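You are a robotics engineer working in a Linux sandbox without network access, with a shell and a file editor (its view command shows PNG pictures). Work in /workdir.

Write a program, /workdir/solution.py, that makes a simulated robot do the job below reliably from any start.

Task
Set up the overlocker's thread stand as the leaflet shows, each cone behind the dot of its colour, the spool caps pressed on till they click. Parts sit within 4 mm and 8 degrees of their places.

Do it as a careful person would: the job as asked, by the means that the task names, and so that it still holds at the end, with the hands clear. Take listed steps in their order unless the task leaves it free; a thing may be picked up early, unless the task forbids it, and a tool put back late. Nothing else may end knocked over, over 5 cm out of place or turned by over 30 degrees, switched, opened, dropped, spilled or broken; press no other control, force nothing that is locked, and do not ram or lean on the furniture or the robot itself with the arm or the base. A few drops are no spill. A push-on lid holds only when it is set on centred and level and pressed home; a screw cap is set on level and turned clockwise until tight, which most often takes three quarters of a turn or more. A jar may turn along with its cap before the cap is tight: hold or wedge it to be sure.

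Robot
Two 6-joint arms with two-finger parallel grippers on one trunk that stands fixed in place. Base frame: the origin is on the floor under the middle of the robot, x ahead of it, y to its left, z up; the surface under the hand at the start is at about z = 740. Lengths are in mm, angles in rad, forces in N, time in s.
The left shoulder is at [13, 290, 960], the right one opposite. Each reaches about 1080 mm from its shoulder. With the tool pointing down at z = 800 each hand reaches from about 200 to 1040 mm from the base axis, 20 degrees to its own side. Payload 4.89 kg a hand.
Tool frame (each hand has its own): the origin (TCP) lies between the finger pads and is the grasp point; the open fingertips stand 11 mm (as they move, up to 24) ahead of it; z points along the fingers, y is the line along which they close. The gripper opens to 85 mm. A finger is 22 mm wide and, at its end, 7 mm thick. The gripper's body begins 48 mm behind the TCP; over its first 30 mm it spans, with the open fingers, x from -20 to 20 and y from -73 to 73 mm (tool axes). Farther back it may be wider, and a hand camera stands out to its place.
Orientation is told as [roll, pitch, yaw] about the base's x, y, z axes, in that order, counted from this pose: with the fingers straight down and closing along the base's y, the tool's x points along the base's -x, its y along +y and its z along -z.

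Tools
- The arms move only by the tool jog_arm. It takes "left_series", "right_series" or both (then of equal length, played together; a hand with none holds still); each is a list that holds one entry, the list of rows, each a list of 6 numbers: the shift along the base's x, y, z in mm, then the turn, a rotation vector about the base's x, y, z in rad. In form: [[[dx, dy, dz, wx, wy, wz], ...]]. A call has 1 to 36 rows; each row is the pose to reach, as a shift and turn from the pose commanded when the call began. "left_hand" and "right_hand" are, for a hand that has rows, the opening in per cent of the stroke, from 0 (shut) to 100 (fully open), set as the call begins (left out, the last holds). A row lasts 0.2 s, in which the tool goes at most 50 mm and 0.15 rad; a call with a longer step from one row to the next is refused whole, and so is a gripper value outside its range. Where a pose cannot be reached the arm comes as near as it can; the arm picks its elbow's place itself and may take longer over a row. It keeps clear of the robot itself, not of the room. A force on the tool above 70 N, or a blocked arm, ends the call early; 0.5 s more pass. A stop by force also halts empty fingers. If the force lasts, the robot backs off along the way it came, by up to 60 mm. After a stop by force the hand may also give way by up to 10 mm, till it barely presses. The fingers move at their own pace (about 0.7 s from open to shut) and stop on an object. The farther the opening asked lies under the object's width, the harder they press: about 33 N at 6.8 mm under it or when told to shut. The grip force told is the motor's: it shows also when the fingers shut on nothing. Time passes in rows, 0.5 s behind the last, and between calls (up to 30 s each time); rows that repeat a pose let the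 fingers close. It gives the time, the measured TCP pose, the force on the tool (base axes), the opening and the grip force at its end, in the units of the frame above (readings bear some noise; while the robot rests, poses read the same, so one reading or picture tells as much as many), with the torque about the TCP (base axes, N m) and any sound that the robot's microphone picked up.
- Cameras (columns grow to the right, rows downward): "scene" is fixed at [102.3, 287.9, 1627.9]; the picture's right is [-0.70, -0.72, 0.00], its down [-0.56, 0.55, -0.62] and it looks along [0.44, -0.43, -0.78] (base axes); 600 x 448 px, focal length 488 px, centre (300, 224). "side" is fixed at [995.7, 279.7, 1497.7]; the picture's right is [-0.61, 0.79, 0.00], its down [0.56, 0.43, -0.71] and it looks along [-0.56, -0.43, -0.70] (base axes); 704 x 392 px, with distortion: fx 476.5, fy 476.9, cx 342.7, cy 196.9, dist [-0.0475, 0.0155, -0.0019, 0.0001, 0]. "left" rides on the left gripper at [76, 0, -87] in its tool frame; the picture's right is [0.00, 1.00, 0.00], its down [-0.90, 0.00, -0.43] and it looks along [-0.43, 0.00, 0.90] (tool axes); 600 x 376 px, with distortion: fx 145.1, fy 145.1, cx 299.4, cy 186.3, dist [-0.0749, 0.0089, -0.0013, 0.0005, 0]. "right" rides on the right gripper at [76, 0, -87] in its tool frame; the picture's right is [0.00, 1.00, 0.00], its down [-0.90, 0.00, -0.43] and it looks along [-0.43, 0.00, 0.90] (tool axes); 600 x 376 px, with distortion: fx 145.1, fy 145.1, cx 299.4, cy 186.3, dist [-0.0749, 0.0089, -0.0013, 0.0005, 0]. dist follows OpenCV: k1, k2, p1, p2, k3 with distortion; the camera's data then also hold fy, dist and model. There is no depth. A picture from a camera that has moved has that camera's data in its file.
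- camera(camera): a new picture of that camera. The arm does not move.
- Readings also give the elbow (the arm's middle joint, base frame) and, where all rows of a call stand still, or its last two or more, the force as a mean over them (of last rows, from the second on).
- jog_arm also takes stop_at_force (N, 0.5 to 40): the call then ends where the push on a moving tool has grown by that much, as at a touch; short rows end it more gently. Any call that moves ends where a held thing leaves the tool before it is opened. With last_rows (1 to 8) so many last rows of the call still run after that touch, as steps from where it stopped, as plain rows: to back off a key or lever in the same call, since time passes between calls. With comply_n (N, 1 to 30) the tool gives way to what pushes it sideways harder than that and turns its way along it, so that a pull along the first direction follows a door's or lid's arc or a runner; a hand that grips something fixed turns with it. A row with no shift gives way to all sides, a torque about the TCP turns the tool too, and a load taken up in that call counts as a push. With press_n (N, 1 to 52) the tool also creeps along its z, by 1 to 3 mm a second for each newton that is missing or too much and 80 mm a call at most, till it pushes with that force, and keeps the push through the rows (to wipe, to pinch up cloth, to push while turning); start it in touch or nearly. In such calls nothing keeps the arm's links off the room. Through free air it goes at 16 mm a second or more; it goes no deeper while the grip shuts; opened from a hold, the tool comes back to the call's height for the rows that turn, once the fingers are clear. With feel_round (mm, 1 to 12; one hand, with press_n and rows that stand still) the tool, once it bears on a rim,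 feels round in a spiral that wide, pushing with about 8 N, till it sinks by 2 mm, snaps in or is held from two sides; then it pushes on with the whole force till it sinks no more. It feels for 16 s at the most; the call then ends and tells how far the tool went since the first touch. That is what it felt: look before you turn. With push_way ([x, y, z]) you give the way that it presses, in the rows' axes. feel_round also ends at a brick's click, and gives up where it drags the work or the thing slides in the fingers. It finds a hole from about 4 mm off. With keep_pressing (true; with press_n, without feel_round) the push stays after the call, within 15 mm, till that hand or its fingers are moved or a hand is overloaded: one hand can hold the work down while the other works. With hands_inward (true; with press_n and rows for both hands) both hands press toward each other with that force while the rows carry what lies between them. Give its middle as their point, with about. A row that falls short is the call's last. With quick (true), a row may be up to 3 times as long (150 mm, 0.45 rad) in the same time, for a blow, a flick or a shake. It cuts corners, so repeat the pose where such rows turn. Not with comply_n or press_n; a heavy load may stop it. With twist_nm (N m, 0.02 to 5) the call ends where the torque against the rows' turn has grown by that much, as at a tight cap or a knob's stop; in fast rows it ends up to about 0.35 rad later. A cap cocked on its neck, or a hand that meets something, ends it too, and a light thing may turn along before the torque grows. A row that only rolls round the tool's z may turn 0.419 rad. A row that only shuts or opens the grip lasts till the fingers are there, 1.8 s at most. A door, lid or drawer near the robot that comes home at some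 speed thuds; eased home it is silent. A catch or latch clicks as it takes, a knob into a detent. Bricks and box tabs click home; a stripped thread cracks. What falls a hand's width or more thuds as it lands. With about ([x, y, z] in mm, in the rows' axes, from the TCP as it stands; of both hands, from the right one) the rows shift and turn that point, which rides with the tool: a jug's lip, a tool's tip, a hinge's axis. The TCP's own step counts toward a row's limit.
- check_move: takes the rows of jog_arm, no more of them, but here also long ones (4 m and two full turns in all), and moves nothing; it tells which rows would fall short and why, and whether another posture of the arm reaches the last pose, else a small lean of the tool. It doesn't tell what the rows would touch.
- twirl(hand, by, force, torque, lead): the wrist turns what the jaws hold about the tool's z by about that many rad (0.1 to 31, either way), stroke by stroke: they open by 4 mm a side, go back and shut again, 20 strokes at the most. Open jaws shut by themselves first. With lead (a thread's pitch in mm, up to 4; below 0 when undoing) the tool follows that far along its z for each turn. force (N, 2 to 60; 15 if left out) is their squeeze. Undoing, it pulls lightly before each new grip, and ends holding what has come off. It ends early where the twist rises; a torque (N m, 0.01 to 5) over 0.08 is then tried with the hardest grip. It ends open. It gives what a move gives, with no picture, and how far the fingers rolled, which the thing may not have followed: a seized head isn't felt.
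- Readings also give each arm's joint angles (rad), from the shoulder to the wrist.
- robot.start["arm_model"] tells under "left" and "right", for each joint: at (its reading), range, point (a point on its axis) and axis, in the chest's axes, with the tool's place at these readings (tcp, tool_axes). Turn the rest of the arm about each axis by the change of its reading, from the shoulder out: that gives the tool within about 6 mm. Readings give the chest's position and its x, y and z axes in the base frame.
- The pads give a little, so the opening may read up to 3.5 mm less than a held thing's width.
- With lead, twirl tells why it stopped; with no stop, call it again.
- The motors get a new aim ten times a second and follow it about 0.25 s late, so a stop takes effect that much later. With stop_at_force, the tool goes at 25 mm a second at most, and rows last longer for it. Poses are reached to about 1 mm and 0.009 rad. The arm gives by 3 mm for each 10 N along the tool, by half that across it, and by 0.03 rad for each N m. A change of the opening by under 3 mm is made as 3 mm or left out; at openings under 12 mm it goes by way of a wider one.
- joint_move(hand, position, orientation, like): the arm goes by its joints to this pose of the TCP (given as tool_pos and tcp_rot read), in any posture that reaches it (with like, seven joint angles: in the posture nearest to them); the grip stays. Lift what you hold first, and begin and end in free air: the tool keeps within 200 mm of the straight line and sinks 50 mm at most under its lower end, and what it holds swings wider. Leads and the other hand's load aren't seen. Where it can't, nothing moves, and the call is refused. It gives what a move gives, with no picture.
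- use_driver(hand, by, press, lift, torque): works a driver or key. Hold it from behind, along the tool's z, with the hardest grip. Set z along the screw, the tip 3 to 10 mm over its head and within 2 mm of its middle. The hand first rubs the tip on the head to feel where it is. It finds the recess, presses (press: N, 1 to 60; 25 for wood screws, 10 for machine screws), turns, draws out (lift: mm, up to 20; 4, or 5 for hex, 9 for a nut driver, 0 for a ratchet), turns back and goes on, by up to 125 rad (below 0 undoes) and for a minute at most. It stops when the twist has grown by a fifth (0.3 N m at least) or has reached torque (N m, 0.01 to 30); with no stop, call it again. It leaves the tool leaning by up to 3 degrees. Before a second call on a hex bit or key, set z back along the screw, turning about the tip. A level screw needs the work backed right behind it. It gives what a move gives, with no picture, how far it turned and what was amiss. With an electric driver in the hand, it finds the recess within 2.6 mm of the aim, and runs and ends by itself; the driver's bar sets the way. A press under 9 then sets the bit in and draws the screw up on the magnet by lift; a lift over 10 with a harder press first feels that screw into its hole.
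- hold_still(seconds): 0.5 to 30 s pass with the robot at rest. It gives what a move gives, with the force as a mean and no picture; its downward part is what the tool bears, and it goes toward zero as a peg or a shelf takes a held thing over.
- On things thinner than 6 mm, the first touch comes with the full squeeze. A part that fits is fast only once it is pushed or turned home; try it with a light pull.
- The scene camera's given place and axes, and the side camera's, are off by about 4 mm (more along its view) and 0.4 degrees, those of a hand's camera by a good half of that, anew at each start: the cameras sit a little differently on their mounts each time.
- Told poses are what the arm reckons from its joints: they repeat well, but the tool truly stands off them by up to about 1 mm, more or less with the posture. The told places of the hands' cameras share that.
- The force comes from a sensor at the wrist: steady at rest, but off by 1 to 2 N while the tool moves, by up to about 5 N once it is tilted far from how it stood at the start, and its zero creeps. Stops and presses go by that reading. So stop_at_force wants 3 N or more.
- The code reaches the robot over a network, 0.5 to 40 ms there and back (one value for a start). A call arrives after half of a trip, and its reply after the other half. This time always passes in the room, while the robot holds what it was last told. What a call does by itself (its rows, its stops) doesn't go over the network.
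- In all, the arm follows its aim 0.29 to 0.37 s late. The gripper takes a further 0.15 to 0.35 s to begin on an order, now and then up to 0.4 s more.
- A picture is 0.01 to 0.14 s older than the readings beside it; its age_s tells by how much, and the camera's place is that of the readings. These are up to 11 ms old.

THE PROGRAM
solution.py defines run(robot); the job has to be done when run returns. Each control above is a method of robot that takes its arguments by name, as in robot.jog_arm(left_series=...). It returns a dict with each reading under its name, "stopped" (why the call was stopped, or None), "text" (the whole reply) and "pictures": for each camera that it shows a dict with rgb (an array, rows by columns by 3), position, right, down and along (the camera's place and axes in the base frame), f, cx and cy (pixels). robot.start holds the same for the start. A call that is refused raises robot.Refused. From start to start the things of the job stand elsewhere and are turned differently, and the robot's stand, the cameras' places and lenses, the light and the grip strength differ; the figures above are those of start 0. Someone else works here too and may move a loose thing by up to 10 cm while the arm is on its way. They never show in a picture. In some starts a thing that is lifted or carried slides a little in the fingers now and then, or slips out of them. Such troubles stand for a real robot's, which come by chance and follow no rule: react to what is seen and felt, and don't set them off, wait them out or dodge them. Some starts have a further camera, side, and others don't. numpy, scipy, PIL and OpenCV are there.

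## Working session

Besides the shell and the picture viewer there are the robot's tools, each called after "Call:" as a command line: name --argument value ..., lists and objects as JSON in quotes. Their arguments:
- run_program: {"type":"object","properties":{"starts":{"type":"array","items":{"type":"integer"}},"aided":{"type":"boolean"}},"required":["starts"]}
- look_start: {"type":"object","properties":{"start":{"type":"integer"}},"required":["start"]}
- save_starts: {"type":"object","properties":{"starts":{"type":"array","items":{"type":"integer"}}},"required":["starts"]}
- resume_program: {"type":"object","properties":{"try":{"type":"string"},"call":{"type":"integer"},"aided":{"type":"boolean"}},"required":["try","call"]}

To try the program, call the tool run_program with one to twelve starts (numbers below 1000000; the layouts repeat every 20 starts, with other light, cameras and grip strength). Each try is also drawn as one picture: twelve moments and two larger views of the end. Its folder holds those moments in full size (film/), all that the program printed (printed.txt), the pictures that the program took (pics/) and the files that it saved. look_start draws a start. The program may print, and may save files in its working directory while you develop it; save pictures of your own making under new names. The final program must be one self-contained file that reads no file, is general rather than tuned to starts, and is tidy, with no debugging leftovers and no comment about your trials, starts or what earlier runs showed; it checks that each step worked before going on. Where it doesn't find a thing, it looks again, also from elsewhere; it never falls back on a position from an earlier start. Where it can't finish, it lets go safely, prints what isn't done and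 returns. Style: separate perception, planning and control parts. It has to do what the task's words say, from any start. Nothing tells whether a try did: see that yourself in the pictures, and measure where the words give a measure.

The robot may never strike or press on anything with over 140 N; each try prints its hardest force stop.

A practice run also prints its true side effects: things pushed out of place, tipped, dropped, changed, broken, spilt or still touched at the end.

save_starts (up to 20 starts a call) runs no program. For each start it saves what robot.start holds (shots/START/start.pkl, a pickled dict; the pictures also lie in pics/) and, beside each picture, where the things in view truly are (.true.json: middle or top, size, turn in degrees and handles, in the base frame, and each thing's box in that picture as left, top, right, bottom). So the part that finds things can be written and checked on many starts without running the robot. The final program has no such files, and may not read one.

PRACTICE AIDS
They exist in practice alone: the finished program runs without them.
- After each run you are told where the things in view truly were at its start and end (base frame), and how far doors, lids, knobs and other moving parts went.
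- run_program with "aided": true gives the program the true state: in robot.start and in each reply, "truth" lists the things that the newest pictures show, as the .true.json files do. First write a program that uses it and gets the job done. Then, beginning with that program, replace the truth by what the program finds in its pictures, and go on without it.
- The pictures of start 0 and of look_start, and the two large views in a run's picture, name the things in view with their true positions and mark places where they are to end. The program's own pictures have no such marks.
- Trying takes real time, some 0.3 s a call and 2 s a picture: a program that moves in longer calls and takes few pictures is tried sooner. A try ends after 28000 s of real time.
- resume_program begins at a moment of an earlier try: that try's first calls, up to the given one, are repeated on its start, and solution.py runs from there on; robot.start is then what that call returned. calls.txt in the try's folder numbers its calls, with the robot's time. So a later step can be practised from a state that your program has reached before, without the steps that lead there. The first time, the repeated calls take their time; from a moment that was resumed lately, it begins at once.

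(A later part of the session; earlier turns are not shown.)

```bash
cd /workdir; cat src/c_scene.py
```

```text
TABLE_LEVEL = 740
SURE, PLAUSIBLE = 0.5, 0.36                 # ratings
LEVEL = (4, 4, 0.7, 0.002, 0.002, 0.05)     # the spread of a thing that stands on a known level
FREE = (5, 5, 4, 0.15, 0.15, 0.1)           # of one that may lean or lie
PIVOTING = (1, 1, 1, 0.05, 0.05, 0.03)      # of one that is held at one point
PERCHED = (1, 1, 3, 0.05, 0.05, 0.02)       # and of one that sits on a rod


def all_round(count):
    return np.arange(count) * 2 * np.pi / count


def best_distinct(candidates, polish, count, threshold):
    """Polishes the leading candidates and keeps the best that are different things."""
    leading = []
    for candidate in candidates:
        if len(leading) < 2 * count + 6 and not any(
                candidate.distance(other) < 8 and angle_between(candidate.pose.axis, other.pose.axis) < 0.3
                for other in leading):
            leading.append(candidate)
    kept = []
    for thing in best_first(map(polish, leading)):
        if thing.score > threshold and not any(thing.overlaps(other) for other in kept):
            kept.append(thing)
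    return kept[:count]


def cut_short(thing, views, others):
    """The match, rated down if it is a lying rod that is only a piece of some longer edge."""
    if thing.shape not in RODS or abs(thing.pose.axis[2]) > 0.9:
        return thing
    along = 0.6 * thing.shape.height * thing.pose.axis
    beyond = rate(thing, views, others, np.array([along, -along])).max()
    return Thing(thing.shape, thing.pose, thing.score - 2 * max(0, beyond - 0.6 * thing.score))


def find_base(view, middle, reach):
    stances = [resting(BASE, 0, yaw, TABLE_LEVEL + MAT_THICKNESS) for yaw in all_round(120)]
    found = best_distinct(search(BASE, [view], stances, middle, reach, step=4),
                          lambda base: refine(base, [view], (5, 5, 5, 0.002, 0.002, 0.05)), 1, SURE)
    return found[0] if found else None


def find_pushed(thing, views, riders):
    """The pose of a base or rack that was pushed along with the things on it, or None."""
    def polish(candidate):
        motion = candidate.pose * thing.pose.inverse()
        return refine(candidate, views, LEVEL, [Thing(rider.shape, motion * rider.pose) for rider in riders])

    stances = [resting(thing.shape, 0, thing.pose.yaw + swing, thing.pose.p[2])
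               for swing in np.arange(-0.8, 0.8, 0.05)]
    found = best_distinct(search(thing.shape, views, stances, thing.pose.p[:2], 160, step=4), polish, 1, SURE)
    return found[0].pose if found else None


def read_dots(base, views):
    """The colours of the base's dots, in the order of its slots."""
    dots = base.pose.apply([ring(3, BASE_HEIGHT, 8)[0] + [DOT_X, y, 0] for y in SLOTS])
    tints = sum(sample(view.tint * (view.clear[..., None] > 0), view.project(dots)).sum(1) for view in views)
    hues = np.arctan2(tints[:, 1], tints[:, 0])
    return max(itertools.permutations(COLOURS),
               key=lambda order: sum(np.cos(hue - HUES[colour][0]) for hue, colour in zip(hues, order)))


def end_for_end(rod):
    return Thing(rod.shape, Pose(rod.top, rod.pose.R @ turn(np.pi * X)), rod.score)


def tip_first(spindle, views, others):
    """A fallen spindle, taken so that its tip is the darker end."""
    shade = []
    for rod in (spindle, end_for_end(spindle)):
        points = rod.pose.apply(line(86 * Z, 94 * Z, 2)[0])
        levels = np.concatenate([sample(view.level, view.project(points))[view.sees(points, others)]
                                 for view in views])
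        shade.append(levels.mean() if len(levels) > 3 else np.nan)
    return end_for_end(spindle) if shade[1] < 0.85 * shade[0] else spindle


def in_hole(rod, foot, wide, views, others):
    """Measures a rod whose foot is in a hole; in a wide one it may lean against the rim."""
    straight = turn_between(rod.pose.axis, Z) @ rod.pose.R
    start = rod.laid(0, foot[2]) if rod.pose.axis[2] > 0.99 else Thing(rod.shape, Pose(foot, straight))
    upright = refine(start, views, LEVEL, others)
    if upright.score > 0.65 or not wide:
        return upright
    poses = [Pose(foot, turn(0.19 * turn(way * Z) @ X) @ straight) for way in all_round(12)]
    leaning = max((refine(Thing(rod.shape, pose), views, PIVOTING, others, pivot=foot, reaches=(5, 3, 2))
                   for pose in poses), key=lambda fit: fit.score)
    clearly = leaning.score > max(upright.score + 0.1, PLAUSIBLE) and leaning.pose.axis[2] < 0.99
    return leaning if clearly else upright


class Scene:
    """What is known to be on the table."""

    def __init__(self, base):
        self.base, self.mat, self.rack = base, None, None
        self.level = base.pose.p[2]             # the top of the mat
        self.home = base.pose.p.copy()
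        self.leaflet_x = self.home[0] + 115     # the leaflet leans back from no nearer than this
        self.loose = []
        self.fitted = []                        # (shape, pose on the base)
        self.phantoms = []                      # matches that turned out to be nothing

    def stand(self, pose=None):
        """The base and the parts fitted on it."""
        pose = pose or self.base.pose
        return [Thing(self.base.shape, pose), *[Thing(shape, pose * seat) for shape, seat in self.fitted]]

    def things(self, but=None):
        return [thing for thing in (*self.stand(), self.rack, *self.loose) if thing not in (None, but)]

    @property
    def table(self):
        return self.level - MAT_THICKNESS

    def levels(self):
        return self.level, self.table, self.level + BASE_HEIGHT

    def ground(self, points):
        """The height of the table, mat, rack or base under each point."""
        heights = np.full(len(points), self.table if self.mat else self.level)
        for thing in filter(None, (self.mat, self.rack, self.base)):
            over = np.all(np.abs(thing.pose.local(points)[:, :2]) < thing.shape.high[:2], axis=1)
            heights[over] = thing.pose.p[2] + thing.shape.height
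        return heights

    def settle(self, thing, views, others, seats=()):
        """Measures a loose thing; it is taken to rest squarely unless it clearly leans on something."""
        shape = thing.shape
        if shape in RODS and thing.pose.axis[2] > 0.96:
            for hole in (*seats, *self.rack_holes()):
                if np.linalg.norm((hole.p - thing.pose.p)[:2]) < 7:
                    return in_hole(thing, hole.p, hole not in seats, views, others)
            if thing.pose.axis[2] > 0.99:
                return refine(thing.laid(0, self.ground(thing.pose.p[None])[0]), views, LEVEL, others)
        free = self.out_of_base(refine(thing, views, FREE, others))
        free.score -= 0.15 * (not self.leans(free, others))
        angle, skin = free.tilt, free.skin()
        rest = min((0, *shape.handling.rests) if shape.handling else (0,), key=lambda rest: abs(rest - angle))
        if abs(rest - angle) > 0.35:
            return free
        levels = [*np.unique(self.ground(skin)), *[seat.p[2] for seat in seats if rest == 0]]
        level = min(levels, key=lambda z: abs(z - skin[:, 2].min()))
        square = self.out_of_base(refine(free.laid(rest, level), views, LEVEL, others, reaches=(3, 2, 1.5)))
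        return square if square.score > free.score - 0.04 else free

    def out_of_base(self, thing):
        """The match shifted out of the base's flank or, if it lies deep within the base, rated down."""
        points = self.base.pose.local(thing.skin())
        sunk = points[np.all(np.abs(points) < BASE.high - 5 * Z, axis=1)]
        if len(sunk) == 0:
            return thing
        ways = np.array([X, -X, Y, -Y])
        depths = np.abs(ways) @ BASE.high - (sunk @ ways.T).min(0)
        if depths.min() > 6:
            return Thing(thing.shape, thing.pose, thing.score - 0.3)
        shift = depths.min() * self.base.pose.R @ ways[depths.argmin()]
        return Thing(thing.shape, thing.pose.shifted(shift), thing.score)

    def leans(self, thing, others):
        """Whether the thing lies across an edge or against another thing, and is not sunk in the ground."""
        skin = thing.skin()[::3]
        heights = skin[:, 2] - self.ground(skin)
        if thing.pose.axis[2] < 0.98 and (heights < -2.5).mean() > 0.08:
            return False
        if np.ptp(skin[:, 2] - heights) > 5 and heights.min() < 3:
            return True
        return any(other.shape.encloses(other.pose.local(skin - drop * Z)).any()
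                   for other in others if other not in (self.base, self.rack) for drop in (0, 3))

    def find(self, shape, views, stances, count, step=3.0):
        """Up to so many things of that shape that are not known yet."""
        others = self.things()
        candidates = search(shape, views, stances, self.home[:2] - [60, 0], (240, 620), others, step)
        return best_distinct(candidates, lambda thing: self.settle(thing, views, others), count,
                             0.42 if shape.round else PLAUSIBLE)

    def standing(self, shape, yaws=(0,)):
        return [resting(shape, 0, yaw, self.level) for yaw in yaws]

    def find_rack(self, views):
        """Finds the rack and the rods in it; tells whether it did."""
        self.rack, self.loose = None, []
        for self.rack in self.find(RACK, views, self.standing(RACK, all_round(90)[:45]), 1, step=4):
            self.loose = self.rods_in_rack(views)
        return self.rack is not None

    def find_mat(self, views):
        stances = [resting(MAT, 0, yaw, self.table) for yaw in np.arange(-0.2, 0.21, 0.02)]
        fits = [refine(match, views, (4, 4, 0.1, 0.0002, 0.0002, 0.02), self.things())
                for match in search(MAT, views, stances, self.home[:2], 150, step=4, count=6)]
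        self.mat = max(fits, key=lambda mat: mat.score)
        self.leaflet_x = self.mat.skin()[:, 0].max() + 20

    def take_stock(self, views):
        """Finds the rack, the mat and the parts that stand on it or half off its edge."""
        self.find_rack(views)
        self.find_mat(views)
        for shape in CONES.values():
            self.loose += self.find(shape, views, self.standing(shape), 1)
        self.loose += self.find(GUIDE, views, self.standing(GUIDE, all_round(120)), 1)
        for shape in (HOLDER, CAP):
            astride = [resting(shape, 0.33, yaw, self.table) for yaw in all_round(4)]
            beside = resting(shape, 0, 0, self.table)
            self.loose += self.find(shape, views, [*self.standing(shape), *astride, beside], 4)

    def rods_in_rack(self, views):
        others = self.things()
        pairs = [[refine(Thing(shape, hole), views, (1, 1, 0.7, 0.002, 0.002, 0.01), others, reaches=(2, 1.5))
                  for shape in RODS] for hole in self.rack_holes()]
        tallest = max(pairs, key=lambda pair: pair[1].score - pair[0].score)
        return [pair[1] if pair is tallest else pair[0] for pair in pairs]

    def rack_holes(self):
        return [self.rack.pose * Pose((0, y, 0)) for y in RACK_HOLES] if self.rack else []

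    def postures(self, shape):
        """The ways in which a part may have come to rest, over the origin."""
        stances = [resting(shape, angle, yaw, level) for angle in (0, *shape.handling.rests)
                   for yaw in all_round(1 if shape.round and angle in (0, np.pi) else int(24 + shape.radius))
                   for level in self.levels()]
        if shape in RODS:
            stances += [resting(shape, np.pi / 2 + slope, yaw, self.level)
                        for slope in (-0.6, -0.4, -0.2, 0.2, 0.4, 0.6) for yaw in all_round(72)]
        return stances

    def perches(self, seats):
        """Poses in the seats, part way down to them and on top of the stand's rods."""
        tops = [thing.top for thing in self.stand() if thing.shape in RODS]
        return [*seats, *[seat.shifted(height * Z) for seat in seats for height in (12, 24)],
                *[Pose(top - depth * Z, self.base.pose.R) for top in tops for depth in (0, 7)]]

    def behind_cones(self):
        """Poses of a guide that has fallen between the cones and the mast, where it is half hidden."""
        return [self.base.pose * resting(GUIDE, roll, yaw, BASE_HEIGHT).shifted((MAST_X - 16) * X)
                for roll in all_round(12)[:8] for yaw in (0, np.pi)]

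    def judge(self, match, views, bare, others, seats):
        """The match settled, and rated by the bare views, which lack the edges of the known things."""
        thing = cut_short(self.settle(match, bare, others, seats), bare, others)
        if thing.shape is CAP and any(np.linalg.norm(thing.pose.p - seat.p) < 8 for seat in seats):
            fit = refine(thing, views, PERCHED, others)     # a cap shares its outline with its cone's rim
            return Thing(CAP, fit.pose, (fit.score + thing.score) / 2)
        if thing.shape is GUIDE:    # its eyes cannot be hidden inside a cone
            thing.score -= 0.05 * sum(other.shape.contains(other.pose.local(thing.skin())).sum() > 6
                                      for other in others if other.shape.round)
        return thing

    def find_strays(self, shape, views, middle, reach, seats):
        """The best matches for a part that may stand, lie, lean or sit in any of the seats."""
        others = self.things()
        bare = [view.without([self.mat, *others]) for view in views]
        near, far = np.clip([middle[0] - reach[0], middle[0] + reach[0]], *self.mat.pose.p[0] + [-200, 215])
        found = search(shape, bare, self.postures(shape), ((near + far) / 2, middle[1]),
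                       ((far - near) / 2, reach[1]), others, count=320)
        if shape in RODS:
            found += [self.settle(Thing(shape, hole), bare, others, seats)
                      for hole in (*seats, *self.rack_holes())]
        else:
            found += [refine(Thing(shape, perch), bare, PERCHED, others) for perch in self.perches(seats)]
        if shape is GUIDE:
            found += [snapped_to(Thing(shape, pose), bare, FREE, others) for pose in self.behind_cones()]

        def polish(match):
            thing = self.judge(match, views, bare, others, seats)
            thing.score -= 0.15 * sum(map(thing.overlaps, self.phantoms))
            return thing

        return [thing for thing in best_distinct(best_first(found), polish, 4, 0.15)
                if not any(map(thing.overlaps, self.loose))]

    def examine(self, part, views, seats):
        """The part in the posture that close views from several sides agree on best."""
        shape, others = part.shape, self.things(but=part)
        bare = [view.without([self.mat, *others]) for view in views]
        rotations = [part.pose.R, part.pose.R @ turn(np.pi * (Z if shape is GUIDE else X))]
        if shape is GUIDE:
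            rotations += [rotation @ turn(roll * Y) for rotation in rotations for roll in all_round(12)[1:]]
        elif shape not in RODS:
            rotations += [turn(yaw * Z) @ turn(angle * Y) for angle in (0, 0.5, *shape.handling.rests)
                          for yaw in all_round(12 if 0 < angle < np.pi else 1)]
        waist = shape.handling.waist * Z
        starts = [Thing(shape, Pose(part.pose.apply(waist) - rotation @ waist, rotation))
                  for rotation in rotations]
        fits = best_first(refine(start, bare, FREE, others, reaches=(5, 3, 2)) for start in starts)
        fits = best_first(self.judge(fit, views, bare, others, seats) for fit in (part, *fits[:8]))
        best, chance = fits[0], np.random.default_rng(0)
        for _ in range(4):      # a part that leans on something may be in any posture
            if shape in RODS or best.score > 0.6:
                break
            fits = best_first(self.judge(snapped_to(start, bare, FREE, others), views, bare, others, seats)
                              for start in starts)
            best = best_first([best, fits[0]])[0]
            starts = [jolted(fit, chance) for fit in (part, best, *fits[:4]) for _ in range(4)]
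        return tip_first(best, bare, others) if shape is SPINDLE and abs(best.pose.axis[2]) < 0.9 else best

    def follow_base(self, views, load=None):
        """Measures the base anew; tells whether it was found about where it was."""
        others = [*self.things()[1:], *filter(None, [load])]
        base = refine(self.base, views, (2, 2, 0.3, 0.001, 0.001, 0.01), others)
        if base.score < PLAUSIBLE or base.distance(self.base) > 4:
            return False
        self.base = base
        return True

    def find_pushed_base(self, views):
        pose = find_pushed(self.base, views, self.stand()[1:])
        self.base.pose = pose or self.base.pose
        return pose is not None

    def find_pushed_rack(self, views):
        rods = [thing for thing in self.loose
                if any(np.linalg.norm(thing.pose.p - hole.p) < 6 for hole in self.rack_holes())]
        pose = self.rack and find_pushed(self.rack, views, rods)
        if pose:
            motion = pose * self.rack.pose.inverse()
            for thing in (self.rack, *rods):
                thing.pose = motion * thing.pose


def measure_load(view, load, others):
    """The held part as the picture shows it; it may have slid down, which does not show on a rod."""
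    shape = load.shape
    slides = np.zeros(1) if shape in RODS else np.arange(-2, shape.height - shape.handling.lowest)
    scores = rate(load, [view], others, -slides[:, None] * Z) - 0.005 * np.abs(slides)
    slid = Thing(shape, load.pose.shifted(-slides[scores.argmax()] * Z))
    closing = view.tool.R[:, 1]
    across = unit(np.cross(closing, Z))
    pitch = 0.005 if angle_between(view.tool.axis, -Z) < 0.5 else 0.03
    fitted = refine(slid, [view], (0.4, 0.15, 1.5, 0.002, pitch, 0.002), others,
                    np.c_[across, closing, np.cross(across, closing)], view.tool.apply(12 * Z), (3, 2, 1.5))
    return fitted if fitted.score > 0.3 else load
```

```bash
cd /workdir; sed -n 1,330p src/f_job.py
```

```text
# ======================================================================================
# Job
# ======================================================================================

ATTEMPTS = 14       # at one step
OVER_CONES, OVER_ALL = 66, 155  # heights above the mat
SETBACKS = (Mishap, ValueError, LookupError)    # the latter two: a fit to a picture broke down
TOUCH = 6           # the force that counts as a touch
# Where a part is tried, across and along the jaws, if it does not go in where it is aimed.
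TAPS = ([(0, 0)],
        [(0, 0), (1.6, 0), (-1.6, 0), (0.8, 1.4), (-0.8, -1.4), (-0.8, 1.4), (0.8, -1.4)],
        [(3.2, 0), (-3.2, 0), (2.4, 1.4), (-2.4, -1.4), (2.4, -1.4), (-2.4, 1.4), (0, 2.8), (0, -2.8)],
        [(0, 0), (4.8, 0), (-4.8, 0), (4, 1.4), (-4, -1.4), (4, -1.4), (-4, 1.4), (6.4, 0), (-6.4, 0)])


@dataclass(eq=False)
class Step:
    """One part's way onto the stand."""
    shape: Shape
    seat: Pose              # on the base
    entry: float            # how far it slides in or on
    needs: object = None    # the step whose part it goes on
    done: bool = False

    def __str__(self):
        return f"{self.shape.name} at {self.seat.p[1]:+.0f} mm along the base"


def steps_for(base, dots):
    """The leaflet's steps; each row is filled from the end that is far from its parts."""
    foot = BASE_HEIGHT - HOLE_DEPTH
    top = foot + SPINDLE.height
    layers = [([SPINDLE] * 4, foot, HOLE_DEPTH, 1), ([HOLDER] * 4, BASE_HEIGHT, top - BASE_HEIGHT, -1),
              ([CONES[dot] for dot in dots], BASE_HEIGHT + 4, top - BASE_HEIGHT - 4, 1),
              ([CAP] * 4, top - 14, 14, -1)]
    steps, below = [], [None] * 4
    for shapes, height, entry, side in layers:
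        below = [Step(shape, Pose((SPINDLE_X, y, height)), entry, needs)
                 for shape, y, needs in zip(shapes, SLOTS, below)]
        steps += sorted(below, key=lambda step: side * (base.pose * step.seat).p[1])
    mast = Step(MAST, Pose((MAST_X, 0, foot)), HOLE_DEPTH)
    return [*steps, mast, Step(GUIDE, Pose((MAST_X, 0, foot + MAST.height - 16)), 16, mast)]


class Job:
    def __init__(self, robot):
        self.left, self.right = Arm(robot, "left"), Arm(robot, "right")
        self.arm = None     # the one at work; the other is parked
        self.scene = None
        self.steps = []
        self.missing = {}   # for each shape that has gone astray, where it was last

    # ---- Getting about ----

    def over_all(self):
        """The height above the mat that clears whatever may stand there, seen or not."""
        return OVER_ALL + BASE_HEIGHT * all(thing.shape is not MAST for thing in self.scene.things())

    def travel(self, pose, opening=None, floor=None):
        """Goes to the pose; the empty hand passes over the floor's height, a load only over what is there."""
        arm, scene = self.arm, self.scene
        floor = self.over_all() if floor is None else floor
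        if arm.load:
            floor = 0 if len(scene.loose) + len(scene.fitted) + 1 >= len(self.steps) else OVER_CONES
        terrain = Terrain(scene, scene.things(), scene.level + floor)
        arm.move(arm.workspace.route(arm.pose, pose, arm.body(opening), terrain, bool(arm.load)), opening)

    def look_at(self, point, distance, yaw=None, tilt=0, opening=None, aside=0, floor=None):
        arm, scene = self.arm, self.scene
        floor = floor or self.over_all()
        yaw = -arm.side * np.pi / 2 if yaw is None else yaw
        hanging = max(0, arm.load.skin()[:, 2].max() - 20) if arm.load else 0
        terrain = Terrain(scene, scene.things(), scene.level + floor + hanging)
        poses = arm.workspace.viewpoints(np.array(point), distance * Z - aside * X, yaw, tilt, terrain,
                                         round(opening or arm.gap))
        pose = next((pose for pose in poses[:8] if arm.reaches(pose)), None)
        if pose is None:
            raise OutOfReach("no viewpoint is in reach")
        self.travel(pose, opening)
        return arm.look()

    def park(self):
        if self.arm:
            x, y, z = self.scene.home
            self.travel(Pose((np.clip(x - 50, 420, 550), y + 430 * self.arm.side, z + 300), DOWN))
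            self.arm = None

    def use(self, arm):
        if arm is not self.arm:
            self.park()
            self.arm = arm

    def arms_for(self, point):
        """Both arms, the better suited first."""
        aside = point[1] - self.scene.base.pose.p[1]
        in_reach_of_both = abs(aside) < 60 and point[0] > 380
        if self.arm and (in_reach_of_both or np.linalg.norm((point - self.arm.pose.p)[:2]) < 120):
            left_first = self.arm is self.left
        else:
            left_first = aside > -60 if point[0] > 380 else point[1] > 0
        return (self.left, self.right) if left_first else (self.right, self.left)

    # ---- Getting to know the table ----

    def look_for_base(self):
        for x, y in ((520, 0), (740, 0), (380, 0), (620, 200), (620, -200)):
            views = []
            for arm in (self.left, self.right) if y >= 0 else (self.right, self.left):
                lookout = Pose((x, y + 280 * arm.side, TABLE_LEVEL + 320), DOWN)
                arm.move([arm.pose.at_height(lookout.p[2]), lookout], 85)
                views.append(arm.look())
            found = [base for view in views if (base := find_base(view, (x + 40, y), (320, 400)))]
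            if found:
                return max(found, key=lambda base: base.score)
        raise Mishap("the base was not found")

    def survey(self, arm):
        """Pictures of that arm's side of the table."""
        self.use(arm)
        x, y, z = self.scene.home
        return [self.look_at((x + ahead, y + aside * arm.side, z), 300, 0, opening=85)
                for ahead, aside in ((-120, 340), (20, 280), (-110, 120))]

    def calibrate_camera(self, arm):
        """Finds how the camera really sits, from views all round the base; gives the colours of its dots."""
        self.use(arm)
        across = -arm.side * np.pi / 2
        for _ in range(3):
            top = self.scene.base.pose.apply(BASE_HEIGHT * Z)
            floor = OVER_CONES if self.scene.rack else OVER_ALL
            views = [self.look_at(top, distance, yaw, tilt, floor=floor) for distance, yaw, tilt in (
                (270, -across, 0), (240, 0, 0.5), (240, across, 0.5), (190, across, 0))]
            base, mount = calibrate(self.scene.base, views)
            if base.score > 0.55:
                self.scene.base, arm.mount = base, mount
                return read_dots(base, views)
            self.relocate_base()
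        raise Mishap(f"the {arm.name} camera could not be calibrated")

    def relocate_base(self):
        for ahead in (0, -80, 60):
            view = self.look_at(self.scene.base.pose.p + ahead * X, 300, 0)
            if self.scene.find_pushed_base([view]):
                return
        raise Mishap("the base was not found again")

    def get_to_know_table(self):
        scene = self.scene = Scene(self.look_for_base())
        self.use(self.left)
        views = {arm: self.survey(arm) for arm in (self.right, self.left)}
        if not scene.find_rack(views[self.left]):
            scene.find_rack(views[self.right])
        for arm in (self.right, self.left):
            dots = self.calibrate_camera(arm)
            for view in views[arm]:
                view.camera = view.told * arm.mount
        scene.level = scene.base.pose.p[2]
        scene.take_stock(views[self.right] + views[self.left])
        self.steps = steps_for(scene.base, dots)

    def open_seats(self, shape):
        """The seats that a part of that shape could have fallen into."""
        def alike(other):
            return other is shape or (other in CONES.values() and shape in CONES.values())
        return [self.scene.base.pose * step.seat for step in self.steps
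                if alike(step.shape) and not step.done and (not step.needs or step.needs.done)]

    def sweeps(self, near):
        """Pictures of the table round that point, then of both its sides, each with the area they show."""
        x, y, z = self.scene.home
        near = np.array([np.clip(near[0], x - 200, x + 110), near[1], z])
        first, second = self.arms_for(near)
        self.use(first)
        yield [self.look_at(near + shift, 250, 0, opening=85) for shift in (
            (20, 70 * first.side, 0), (40, -70 * first.side, 0), (-80, 0, 0))], near[:2], (170, 220)
        for arm in (first, second):
            yield self.survey(arm), (x - 20, y + 310 * arm.side), (300, 370)

    def hunt(self, shape, near):
        """Yields matches for a part that has gone missing near the point, the likeliest first."""
        scene, doubtful = self.scene, []
        for views, middle, reach in self.sweeps(near):
            if not scene.follow_base(views):
                scene.find_pushed_base(views)
            if shape in RODS:
                scene.find_pushed_rack(views)
            found = scene.find_strays(shape, views, middle, reach, self.open_seats(shape))
            yield from (part for part in found[:2] if part.plausible)
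            doubtful += [part for part in found if not part.plausible]
        yield from best_first(doubtful)[:3]

    # ---- Picking ----

    def locate(self, shape):
        """A part of that shape; whatever has gone astray is sought first."""
        scene = self.scene
        while self.missing:
            part = self.seek(*self.missing.popitem())
            if part and part.shape is shape:
                return part
        parts = [thing for thing in scene.loose if thing.shape is shape]
        part = min(parts, default=None,     # a fallen one goes first, else the farthest
                   key=lambda part: (len(part.tries), part.pose.axis[2] > 0.8, -part.distance(scene.base)))
        part = part or self.seek(shape, scene.base.pose.p)
        if part is None:
            raise DeadEnd(f"no {shape.name} was found")
        return part

    def seek(self, shape, near):
        """Finds one more part of that shape and notes it in the scene; None if there is none."""
        for match in self.hunt(shape, near):
            part = self.examine(match)
            if part:
                part = foot_toward(part, near) if shape is MAST else part
                part.examined = True
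                self.scene.loose.append(part)
                return part
            self.scene.phantoms.append(match)
        return None

    def views_round(self, point):
        """Close pictures of the point from several sides, as far as the arms get there."""
        views = []
        for arm in self.arms_for(point):
            self.use(arm)
            for yaw, tilt in ((0, 0.6), (-np.pi / 2, 0.6), (-np.pi / 2, 0)):
                with contextlib.suppress(Mishap):
                    views.append(self.look_at(point, 170, yaw * arm.side, tilt, 60, floor=OVER_CONES))
            if len(views) > 1:
                break
        return views

    def examine(self, match):
        """Looks at a match from several sides; gives the part if it is real."""
        scene = self.scene
        scene.loose.append(match)
        try:
            views = self.views_round(match.centre)
            part = views and scene.examine(match, views, self.open_seats(match.shape))
        finally:
            scene.loose.remove(match)
        return part if part and part.plausible else None

    def is_seated(self, part, step):
        seat = self.scene.base.pose * step.seat
        turned = 0 if part.shape is not GUIDE else abs(wrap(part.pose.yaw - seat.yaw))
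        return np.linalg.norm(part.pose.p - seat.p) < 3.5 and max(turned, part.tilt) < 0.1

    def measure(self, part, views, slack):
        """Updates the part's pose from the views, unless the newest shows that it has gone."""
        if part.examined and part.shape in RODS and abs(part.pose.axis[2]) > 0.95:
            return True     # a standing rod shows less well from above than it did from the sides
        others = self.scene.things(but=part)
        seen = refine(part, views[-1:], (slack, slack, 0.7, 0.02, 0.02, 0.05), others)
        if seen.score < (0.17 if part.shape in FAINT else 0.25) or seen.distance(part) > 2 * slack:
            return False
        if part.shape is SPINDLE and part.pose.axis[2] > 0.99:
            views = views[:1]   # the nearer views show it end-on, and less exactly
        settled = max((self.scene.settle(start, views, others, self.open_seats(part.shape))
                       for start in (part, seen)), key=lambda fit: fit.score)
        unspun = turn_between(part.pose.axis, settled.pose.axis) @ part.pose.R
        part.pose = Pose(settled.pose.p, unspun) if part.shape.round else settled.pose
        part.score = settled.score
        return part.plausible

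    def forget(self, part):
        """Notes that the part is not where, or not how, it was thought to be."""
        self.scene.loose.remove(part)
        self.missing[part.shape] = part.centre

    def doubt(self, part, patience):
        """After more than so many failed grips, the part is doubted and sought anew."""
        part.examined = False
        if len(part.tries) > patience:
            self.forget(part)
            self.scene.phantoms.append(part)

    def confirm(self, part, views, slack):
        if not self.measure(part, views, slack):
            self.forget(part)
            raise Mishap(f"the {part.shape.name} is no longer there")

    def close_in(self, part):
        """Measures the part from close above, a standing mast from a little aside; gives that view."""
        rules, tall = part.shape.handling, part.shape.height * abs(part.pose.axis[2])
        yaw, aside = (0, 40) if tall > 120 else (None, 0)
        view = self.look_at(part.centre, 150 + tall / 2, yaw, 0, rules.width + rules.spare, aside, OVER_CONES)
        self.confirm(part, [view], 4)
        return view

    def prepare(self, part, step=None, near=None):
        """Closes in with an arm that can take the part to the step's seat or, failing that, to the mat.

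        Gives the plan and the close view, or twice None.
        """
        first, second = self.arms_for(part.centre)
        turns = [(first, True), (second, True)]
        if step and goes_straight(part):
            turns = [(first, False), (second, True), (first, True)]
        for arm, mat_will_do in turns:
            self.use(arm)
            with contextlib.suppress(OutOfReach):
                view = self.close_in(part)
                part.pose = facing_down(part, self.scene.base.pose)
                planner = Planner(self.scene, arm.workspace, arm.reaches, part)
                plan = step and planner.to_seat(self.scene.base.pose * step.seat, step.entry + HOVER + 10)
                if not plan and mat_will_do:
                    plan = planner.to_mat(part.centre if near is None else near)
                if plan:
                    return plan, view
        return None, None

    def pick(self, part, plan, view):
        arm, grip = self.arm, plan.grip
        part.tries += (part.pose * plan.pick,)
        tips = (part.pose * plan.pick).apply(fingertip_depth(grip.opening) * Z)
        reach = part.skin()[:, 2].max() if part.shape is not GUIDE else part.centre[2] + 10
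        hover = max(40, reach - tips[2] + 20)
        self.travel((part.pose * plan.pick).shifted(hover * Z), grip.opening, floor=0)
        views = [view, arm.look()]
        self.confirm(part, views, 1.5)
        target = part.pose * plan.pick
        if np.linalg.norm(arm.pose.turn_to(target)) > 0.2:
            self.forget(part)
            raise Mishap(f"the {part.shape.name} lies otherwise than it seemed")
        arm.aim(target.shifted(hover * Z), tolerance=0.7)
        if arm.lower(arm.pose.p[2] - target.p[2], TOUCH):
            if arm.pose.p[2] > target.p[2] + 4:
```

```bash
cd /workdir; sed -n 330,602p src/f_job.py; cat dev/hook.py; cat tmp/gaintest.py
```

```text
            if arm.pose.p[2] > target.p[2] + 4:
                self.doubt(part, 3)
                raise Mishap(f"the fingers met something over the {part.shape.name}")
            arm.rise(2)
        self.confirm(part, [*views, arm.look()], 1.5)
        before = arm.pose.inverse() * part.pose
        if not -grip.give < arm.shut() - grip.width < 2:
            self.doubt(part, 1)
            raise Mishap(f"the jaws shut to {arm.gap:.0f} mm on the {part.shape.name}")
        self.scene.loose.remove(part)
        arm.load, arm.width = Thing(part.shape, squared(before, plan.pick.inverse())), arm.gap
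        way = part.pose.axis if part.shape in RODS and part.pose.axis[2] > 0.96 else Z
        arm.move([arm.pose.shifted(self.way_out(part) * way)], step=12)

    def way_out(self, part):
        """How far straight up the part must go to be free of whatever it stands in or on."""
        terrain = Terrain(self.scene, self.scene.things(), self.scene.level)
        return max(0, terrain.depth(part.bulk(), 2)) + 15

    # ---- Placing ----

    def hover_over(self, step, plan, picked):
        """Carries the load over its seat and measures both; gives the part's pose when seated."""
        arm, scene, confirmed = self.arm, self.scene, False
        for _ in range(4):
            spin = plan.place * plan.pick.inverse()
            tool = scene.base.pose * step.seat * spin * arm.load.pose.inverse()
            self.travel(tool.shifted((step.entry + HOVER) * Z))
            view = arm.look()
            if abs(arm.gap - arm.width) > 1.5:
                arm.load.pose = arm.pose.inverse() * arm.held().pose.shifted(-HOVER * Z)
                raise Mishap(f"the {step.shape.name} has shifted in the fingers")
            seen = measure_load(view, Thing(step.shape, arm.pose * picked), scene.things())
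            arm.load.pose = arm.pose.inverse() * seen.pose
            if scene.follow_base([view], seen) or confirmed:
                return scene.base.pose * step.seat * spin
            before = scene.base.centre
            self.relocate_base()
            confirmed = np.linalg.norm(scene.base.centre - before) < 2
        raise Mishap("the base does not stay put")

    def insert(self, step, plan):
        """Lowers the load into its seat, feeling round for it if need be."""
        arm, picked = self.arm, self.arm.load.pose
        for taps in TAPS:
            seated = self.hover_over(step, plan, picked)
            tool = seated * arm.load.pose.inverse()
            along = unit(tool.R[:, 1] * [1, 1, 0])
            for a, b in taps:
                offset = a * np.cross(along, Z) + b * along
                arm.aim(tool.shifted(offset + (step.entry + 10) * Z), arm.load.pose.p)
                if self.slide_home(step, seated.p[2]):
                    return
                arm.rise(max(5, seated.p[2] + step.entry + 10 - arm.held().pose.p[2]))
        raise DeadEnd(f"the {step.shape.name} does not go into its seat")

    def slide_home(self, step, level):
        """Lowers the load, and presses a cap; tells whether it went in or on."""
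        arm = self.arm

        def short():
            return arm.held().pose.p[2] - level

        arm.lower(short() + 10, TOUCH)
        if short() > step.entry - 7:
            return False
        if step.shape is CAP:
            for force in (25, 35):
                if not arm.snapped:
                    arm.lower(force * 0.7, force, step=1)
            return arm.snapped
        if short() > 4:
            arm.lower(short() + 6, 2 * TOUCH, step=3)
        return True

    def let_go(self, opening, top):
        """Opens the jaws and lifts them over that height."""
        arm = self.arm
        arm.open(opening)
        arm.rise(max(20, top + 45 - arm.pose.p[2]))

    def set_down(self, hold, spot, opening):
        arm = self.arm
        tool = spot * hold
        sag = max(0, spot.apply(arm.load.shape.skin)[:, 2].min() - tool.apply(arm.load.skin())[:, 2].min())
        self.travel(tool.shifted((25 + sag) * Z))
        arm.lower(35 + sag, TOUCH / 2, step=3)
        part = arm.held()
        self.let_go(opening, part.skin()[:, 2].max())
        settled = part if part.shape in RODS else self.examine(part)    # it may have tipped over
        if settled:
            self.scene.loose.append(settled)
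        else:
            self.missing[part.shape] = part.centre

    def check_seated(self, step):
        """Whether the part shows in its seat, from where the hand is or from another side."""
        scene = self.scene
        for second_look in (False, True):
            seat = scene.base.pose * step.seat
            view = self.look_at(seat.p + 60 * Z, 200, 0, floor=OVER_CONES) if second_look else self.arm.look()
            part = refine(Thing(step.shape, seat), [view], (1, 1, 1.5, 0.01, 0.01, 0.02), scene.things())
            if part.score > PLAUSIBLE and self.is_seated(part, step):
                return True
        return False

    # ---- The steps ----

    def make_room(self, part):
        """Frees a part that no grip suits: a twin goes first, a neighbour is taken away, or it is pushed."""
        part.tries += (None,)
        if any(other.shape is part.shape and not other.tries for other in self.scene.loose):
            return
        for other in self.in_the_way(part):
            away = part.centre + 200 * unit((other.centre - part.centre) * [1, 1, 0])
            plan, view = self.prepare(other, near=away)
            if plan:
                self.pick(other, plan, view)
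                self.set_down(plan.place, plan.spot, plan.grip.opening)
                return
        self.shove(part)

    def in_the_way(self, part):
        """The part's loose neighbours, the nearest first, if it could be gripped without them."""
        neighbours = [other for other in self.scene.loose if other is not part and part.gap_to(other) < 90
                      and not (other.shape in RODS and other.pose.axis[2] > 0.95)]
        cleared = copy.copy(self.scene)
        cleared.loose = [thing for thing in self.scene.loose if thing not in neighbours]
        if neighbours and any(Planner(cleared, arm.workspace, lambda *_: True, part).to_mat(part.centre)
                              for arm in (self.left, self.right)):
            return sorted(neighbours, key=part.gap_to)
        return []

    def shove(self, part):
        """Pushes the part into the open with shut fingers."""
        for arm in self.arms_for(part.centre):
            self.use(arm)
            plan = Planner(self.scene, arm.workspace, arm.reaches, part).shove()
            if plan:
                start, shift = plan
                hover = np.ptp(part.skin()[:, 2]) + 25
                self.travel(start.shifted(hover * Z), 0, floor=0)
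                arm.aim(start.shifted(hover * Z), tolerance=0.7)
                self.forget(part)
                if arm.lower(hover, TOUCH):
                    arm.rise(2)
                arm.feel(shift, TOUCH)
                arm.move([arm.pose.shifted(-5 * unit(shift))])
                arm.rise(hover)
                self.missing[part.shape] = arm.pose.p
                return
        self.forget(part)
        raise DeadEnd(f"no grip suits the {part.shape.name}")

    def attempt(self, step):
        """Takes a part to its seat, or at least a stage toward that; tells whether it is seated."""
        scene = self.scene
        part = self.locate(step.shape)
        if self.is_seated(part, step) and step.shape is not CAP:
            scene.loose.remove(part)
            return True
        plan, view = self.prepare(part, step)
        if plan is None:
            self.make_room(part)
            return False
        arm = self.arm
        self.pick(part, plan, view)
        if plan.spot:
            self.set_down(plan.place, plan.spot, plan.grip.opening)
            return False
        arm.snapped = False
        try:
            self.insert(step, plan)
        except Dropped:
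            if not (arm.snapped and step.shape is CAP):
                raise
        except Mishap:
            self.put_aside(plan)
            raise
        seat = scene.base.pose * step.seat
        self.let_go(plan.grip.opening, seat.p[2] + max(step.shape.height, step.entry))
        if arm.snapped if step.shape is CAP else self.check_seated(step):
            return True
        self.missing[step.shape] = seat.p
        raise Mishap(f"the {step.shape.name} does not show in its seat")

    def put_aside(self, plan):
        arm, rules = self.arm, self.arm.load.shape.handling
        arm.rise(self.way_out(arm.held()))
        planner = Planner(self.scene, arm.workspace, arm.reaches, arm.held())
        landing = planner.landing(plan.grip, (rules.rights or rules.rests)[0], arm.pose.p)
        if landing:
            self.set_down(*landing, plan.grip.opening)

    def free_hand(self):
        """Lowers what the hand still holds till it touches, lets go and lifts the hand."""
        arm = self.arm
        if arm is None:
            return
        if arm.load:
            arm.lower(170, TOUCH)
        arm.open(min(85, arm.gap + 22) if arm.gap > 5 else 45)
        arm.rise(max(10, self.scene.level + 150 - arm.pose.p[2]))

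    def recover(self, mishap):
        """Notes what has gone astray and frees the hand."""
        arm = self.arm
        if isinstance(mishap, Dropped):
            self.missing[mishap.shape] = arm.pose.p
        elif arm and arm.load:
            self.missing[arm.load.shape] = arm.pose.p
        for _ in range(2):
            with contextlib.suppress(Mishap):
                return self.free_hand()

    def carry_out(self, step):
        dead_ends = 0
        for _ in range(ATTEMPTS):
            try:
                if self.attempt(step):
                    step.done = True
                    self.scene.fitted.append((step.shape, step.seat))
                    return
            except SETBACKS as mishap:
                print(f"{step}: {mishap}")
                self.recover(mishap)
                dead_ends += isinstance(mishap, DeadEnd)
                if dead_ends == 3:
                    return

    def run(self):
        try:
            self.get_to_know_table()
        except SETBACKS as mishap:
            print(f"Not done: the whole stand, because {mishap}")
            return
        # Each step gets a second chance before the guide comes over the cones.
        for step in (*self.steps[:-2] * 2, *self.steps[-2:] * 2):
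            if not step.done and (step.needs is None or step.needs.done):
                self.carry_out(step)
        with contextlib.suppress(Mishap):
            self.park()
        for step in self.steps:
            if not step.done:
                print(f"Not done: {step}")


def facing_down(part, base):
    """The part's pose, spun so that its x points downward or, if it is round and upright, as the base's."""
    axis = part.pose.axis
    if not part.shape.round and (part.shape is GUIDE or axis[2] > 0.9):
        return part.pose
    wish = base.R[:, 0] if abs(axis[2]) > 0.995 else -Z
    x = unit(wish - (wish @ axis) * axis)
    return Pose(part.pose.p, np.c_[x, np.cross(axis, x), axis])


def foot_toward(rod, point):
    """A fallen rod with two like ends, taken to have toppled away from the point."""
    nearer = np.linalg.norm((rod.top - point)[:2]) < np.linalg.norm((rod.pose.p - point)[:2])
    return end_for_end(rod) if rod.pose.axis[2] < -0.5 or (rod.pose.axis[2] < 0.5 and nearer) else rod


def squared(measured, planned):
    """A part's pose in the tool frame once the pads have centred and aligned it."""
    pads = 12 * Z
    error = measured * planned.inverse()
    pitch = turn(Pose().turn_to(error) * Y)
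    return Pose((error.apply(pads) - pitch @ pads) * [1, 0, 1], pitch) * planned


def run(robot):
    Job(robot).run()


# ---- dev hook ----
import pickle, time, traceback, collections
_OUT=open('log.txt','w'); _PICS=[]; _S=dict(job=None,truth=[],clock=0,taps=0); _ERR=[]
def _log(*a): print('%.1f'%_S['clock'],*a,file=_OUT,flush=True)
np.set_printoptions(precision=1,suppress=True,linewidth=220)
def _fmt(x):
    if isinstance(x,Thing): return '%s@%s ax%s s%.2f'%(x.shape.name,x.centre,np.round(x.pose.axis*100).astype(int),x.score)+_vs(x)
    if isinstance(x,Pose): return 'P%s z%s y%s'%(x.p,np.round(x.axis*100).astype(int),np.round(x.R[:,1]*100).astype(int))
    if isinstance(x,Plan): return 'Plan lean %.2f above %s w %.0f give %.1f spot %s'%(x.grip.lean,x.grip.from_above,x.grip.width,x.grip.give,x.spot and _fmt(x.spot))
    if isinstance(x,(list,tuple)): return '['+', '.join(map(_fmt,x))+']'
    if isinstance(x,(View,Planner,Terrain)): return type(x).__name__
    if isinstance(x,(Shape,Arm)): return x.name
    if isinstance(x,float): return '%.2f'%x
    return str(x)
def _vs(x):
    n=x.shape.name; n={'base':'thread stand base','mast':'square mast'}.get(n,'overlocker cone' if n.endswith(' cone') else n)
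    c=x.pose.apply([-19,0,10]) if x.shape is GUIDE else x.centre
    T=[t for t in _S['truth'] if t['name']==n]
    if not T: return ''
    t=min(T,key=lambda t:np.linalg.norm(c-t['centre'])); return ' (err %s tilt %s)'%(c-t['centre'],t['tilt'])
def _trace(cls,name,args=True):
    f=getattr(cls,name) if cls else globals()[name]
    def g(*a,**k):
        t0=time.process_time()
        try: r=f(*a,**k)
        except Mishap as e: _log('  !',name,e); raise
        except Exception: _log('CRASH',traceback.format_exc()); _print('CRASH',traceback.format_exc()[-600:]); raise
        _log(name,_fmt(a[1:] if cls else a[:2]) if args else '','->',_fmt(r),'cpu%.1f'%(time.process_time()-t0)); return r
    if cls: setattr(cls,name,g)
    else: globals()[name]=g
for n in ('measure','locate','check_seated','slide_home','look_for_base','relocate_base','set_down','pick','attempt'): _trace(Job,n)
_trace(Planner,'to_seat',False); _trace(Planner,'to_mat',False); _trace(Job,'make_room'); _trace(Job,'in_the_way'); _trace(Planner,'shove',False); _trace(Scene,'find_strays',False); _trace(Scene,'examine',False); _trace(Planner,'landing',False); _trace(None,'find_pushed',False); _trace(None,'measure_load'); _trace(None,'calibrate'); _trace(None,'read_dots',False)
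def _after(cls,name,fn):
    f=getattr(cls,name)
    def g(s,*a,**k):
        r=f(s,*a,**k); fn(s,r,*a); return r
    setattr(cls,name,g)
_after(Scene,'take_stock',lambda s,r,v:[_log('  stock',_fmt(t)) for t in s.things()[1:]+[s.mat]])
_after(Scene,'follow_base',lambda s,r,*a:_log('follow_base',r,_fmt(s.base)))
def _sh(s,r,step,level):
    if not r: _S['taps']+=1; _ERR.append(step.shape.name)
    if s.arm.load: _log('  short %.1f'%(s.arm.held().pose.p[2]-level),_fmt(s.arm.held()))
_after(Job,'slide_home',_sh)
class _Robot:
    def __init__(s,r): s.r=r; s.start=r.start; s.Refused=r.Refused; s.n=0
    def __getattr__(s,name):
        def call(**k):
            if name=='jog_arm': k=_fault(s,k)
            r=getattr(s.r,name)(**k); s.n+=1
            _S['clock']=r.get('clock',_S['clock']); _S['truth']=r.get('truth',[]) or _S['truth']
            h='left' if 'left_series' in k else 'right'
            extra=[l for l in r['text'].split('\n') if not l.startswith(('clock','left_','right_','chest')) and 'joints allow' not in l]
            if name=='jog_arm': _log('   jog',h[0],len(k[h+'_series'][0]),r[h+'_tool_pos'],r[h+'_tcp_rot'],'F',r[h+'_wrist_force'],'gap',r[h+'_finger_gap'],extra or '')
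            elif name=='check_move' and 'every' not in r['text']: _log('   check',r['text'][:230])
            elif name=='camera':
                a=getattr(_S['job'],k['camera']); p=dict(r['pictures'][k['camera']]); p['rgb']=cv2.imencode('.png',np.asarray(p['rgb']))[1]
                _PICS.append(dict(pic=p,h=a.name,pose=(a.pose.p,a.pose.R),gap=a.gap,mount=(a.mount.p,a.mount.R),truth=r.get('truth'),clock=_S['clock'],tag=str(len(_PICS)),
                    things=[(t.shape.name,t.pose.p,t.pose.R) for t in (_S['job'].scene.things() if _S['job'].scene else [])+([a.held()] if a.load else [])]))
                _log('   pic',len(_PICS)-1)
            return r
        return call
def _fault(s,k): return k
_print=print
def print(*a,**k):
    if 'file' in k: return _print(*a,**k)
    _log('PRINT',*a)
    if str(a[0]).startswith(('done','Not done')): _print(*a)
def run(robot):
    t0=time.process_time(); r=_Robot(robot); _S['job']=job=Job(r)
    try: job.run()
    except Exception: traceback.print_exc(); _log(traceback.format_exc())
    finally:
        pickle.dump(_PICS,open('data.pkl','wb'))
        print('done %d/18 clock %.0f cpu %.0f calls %d pics %d taps %s'%(sum(s.done for s in job.steps),_S['clock'],time.process_time()-t0,r.n,len(_PICS),dict(collections.Counter(_ERR))))
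exec(open('/workdir/dev/rv.py').read())
def gained(l,target):
    rgb=l['pic']['rgb']
    if not target: return l
    return {**l,'pic':{**l['pic'],'rgb':np.uint8(np.minimum(255,np.round(rgb*(target/W[l['h']]))))}}
def E(x,ls):
    e=err(x,ls); return np.array([float(a) for a in e.split('[')[1].split(']')[0].split()]) if e else np.full(3,99.)
for run in sys.argv[2:]:
    L=pickle.load(open(f'runs/{run}/data.pkl','rb'))[:22]
    for l in L: l['pic']['rgb']=cv2.imdecode(l['pic']['rgb'],1)
    k=[i for i,l in enumerate(L) if l['things']][0]
    W={h:np.median([white_of(l['pic']['rgb'].astype(np.float32))[1] for l in L if l['h']==h]) for h in ('left','right')}
    for target in eval(sys.argv[1]):
        V=[view(gained(l,target),Pose()) for l in L[:k+14]]
        x,y=((520,0),(740,0))[k//2-1]
        found=[find_base(v,(x+40,y),(320,400)) for v in V[k-2:k]]
        base=things(L[k])[0]; out=f'{run} {target} first {[b and round(b.score,2) for b in found]}'
        for j,(a,b) in enumerate(((k+6,k),(k+10,k+3))):
            if a+4>len(V): break
            vs=V[a:a+4]; fit,mount=calibrate(base,vs); base=fit
            out+=' | cal %s e%s m%s %s'%(np.int32([100*rate(fit,[v])[0] for v in vs]),E(fit,L[a:a+4]),mount.p,''.join(c[0] for c in read_dots(fit,vs)))
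            for v in V[b:b+3]: v.camera=v.told*mount
        sc=Scene(base); sc.take_stock(V[k:k+6]); c={}
        for t in sc.loose: c.setdefault(t.shape.name.split()[-1],[]).append(int(100*t.score)*(-1 if t.shape is not CAP and np.abs(E(t,L[:k+14])).max()>5 else 1))
        print(out,'\n     ',sc.rack and round(sc.rack.score,2),'mat %.2f'%sc.mat.score,sc.mat.pose.p,c,flush=True)
```

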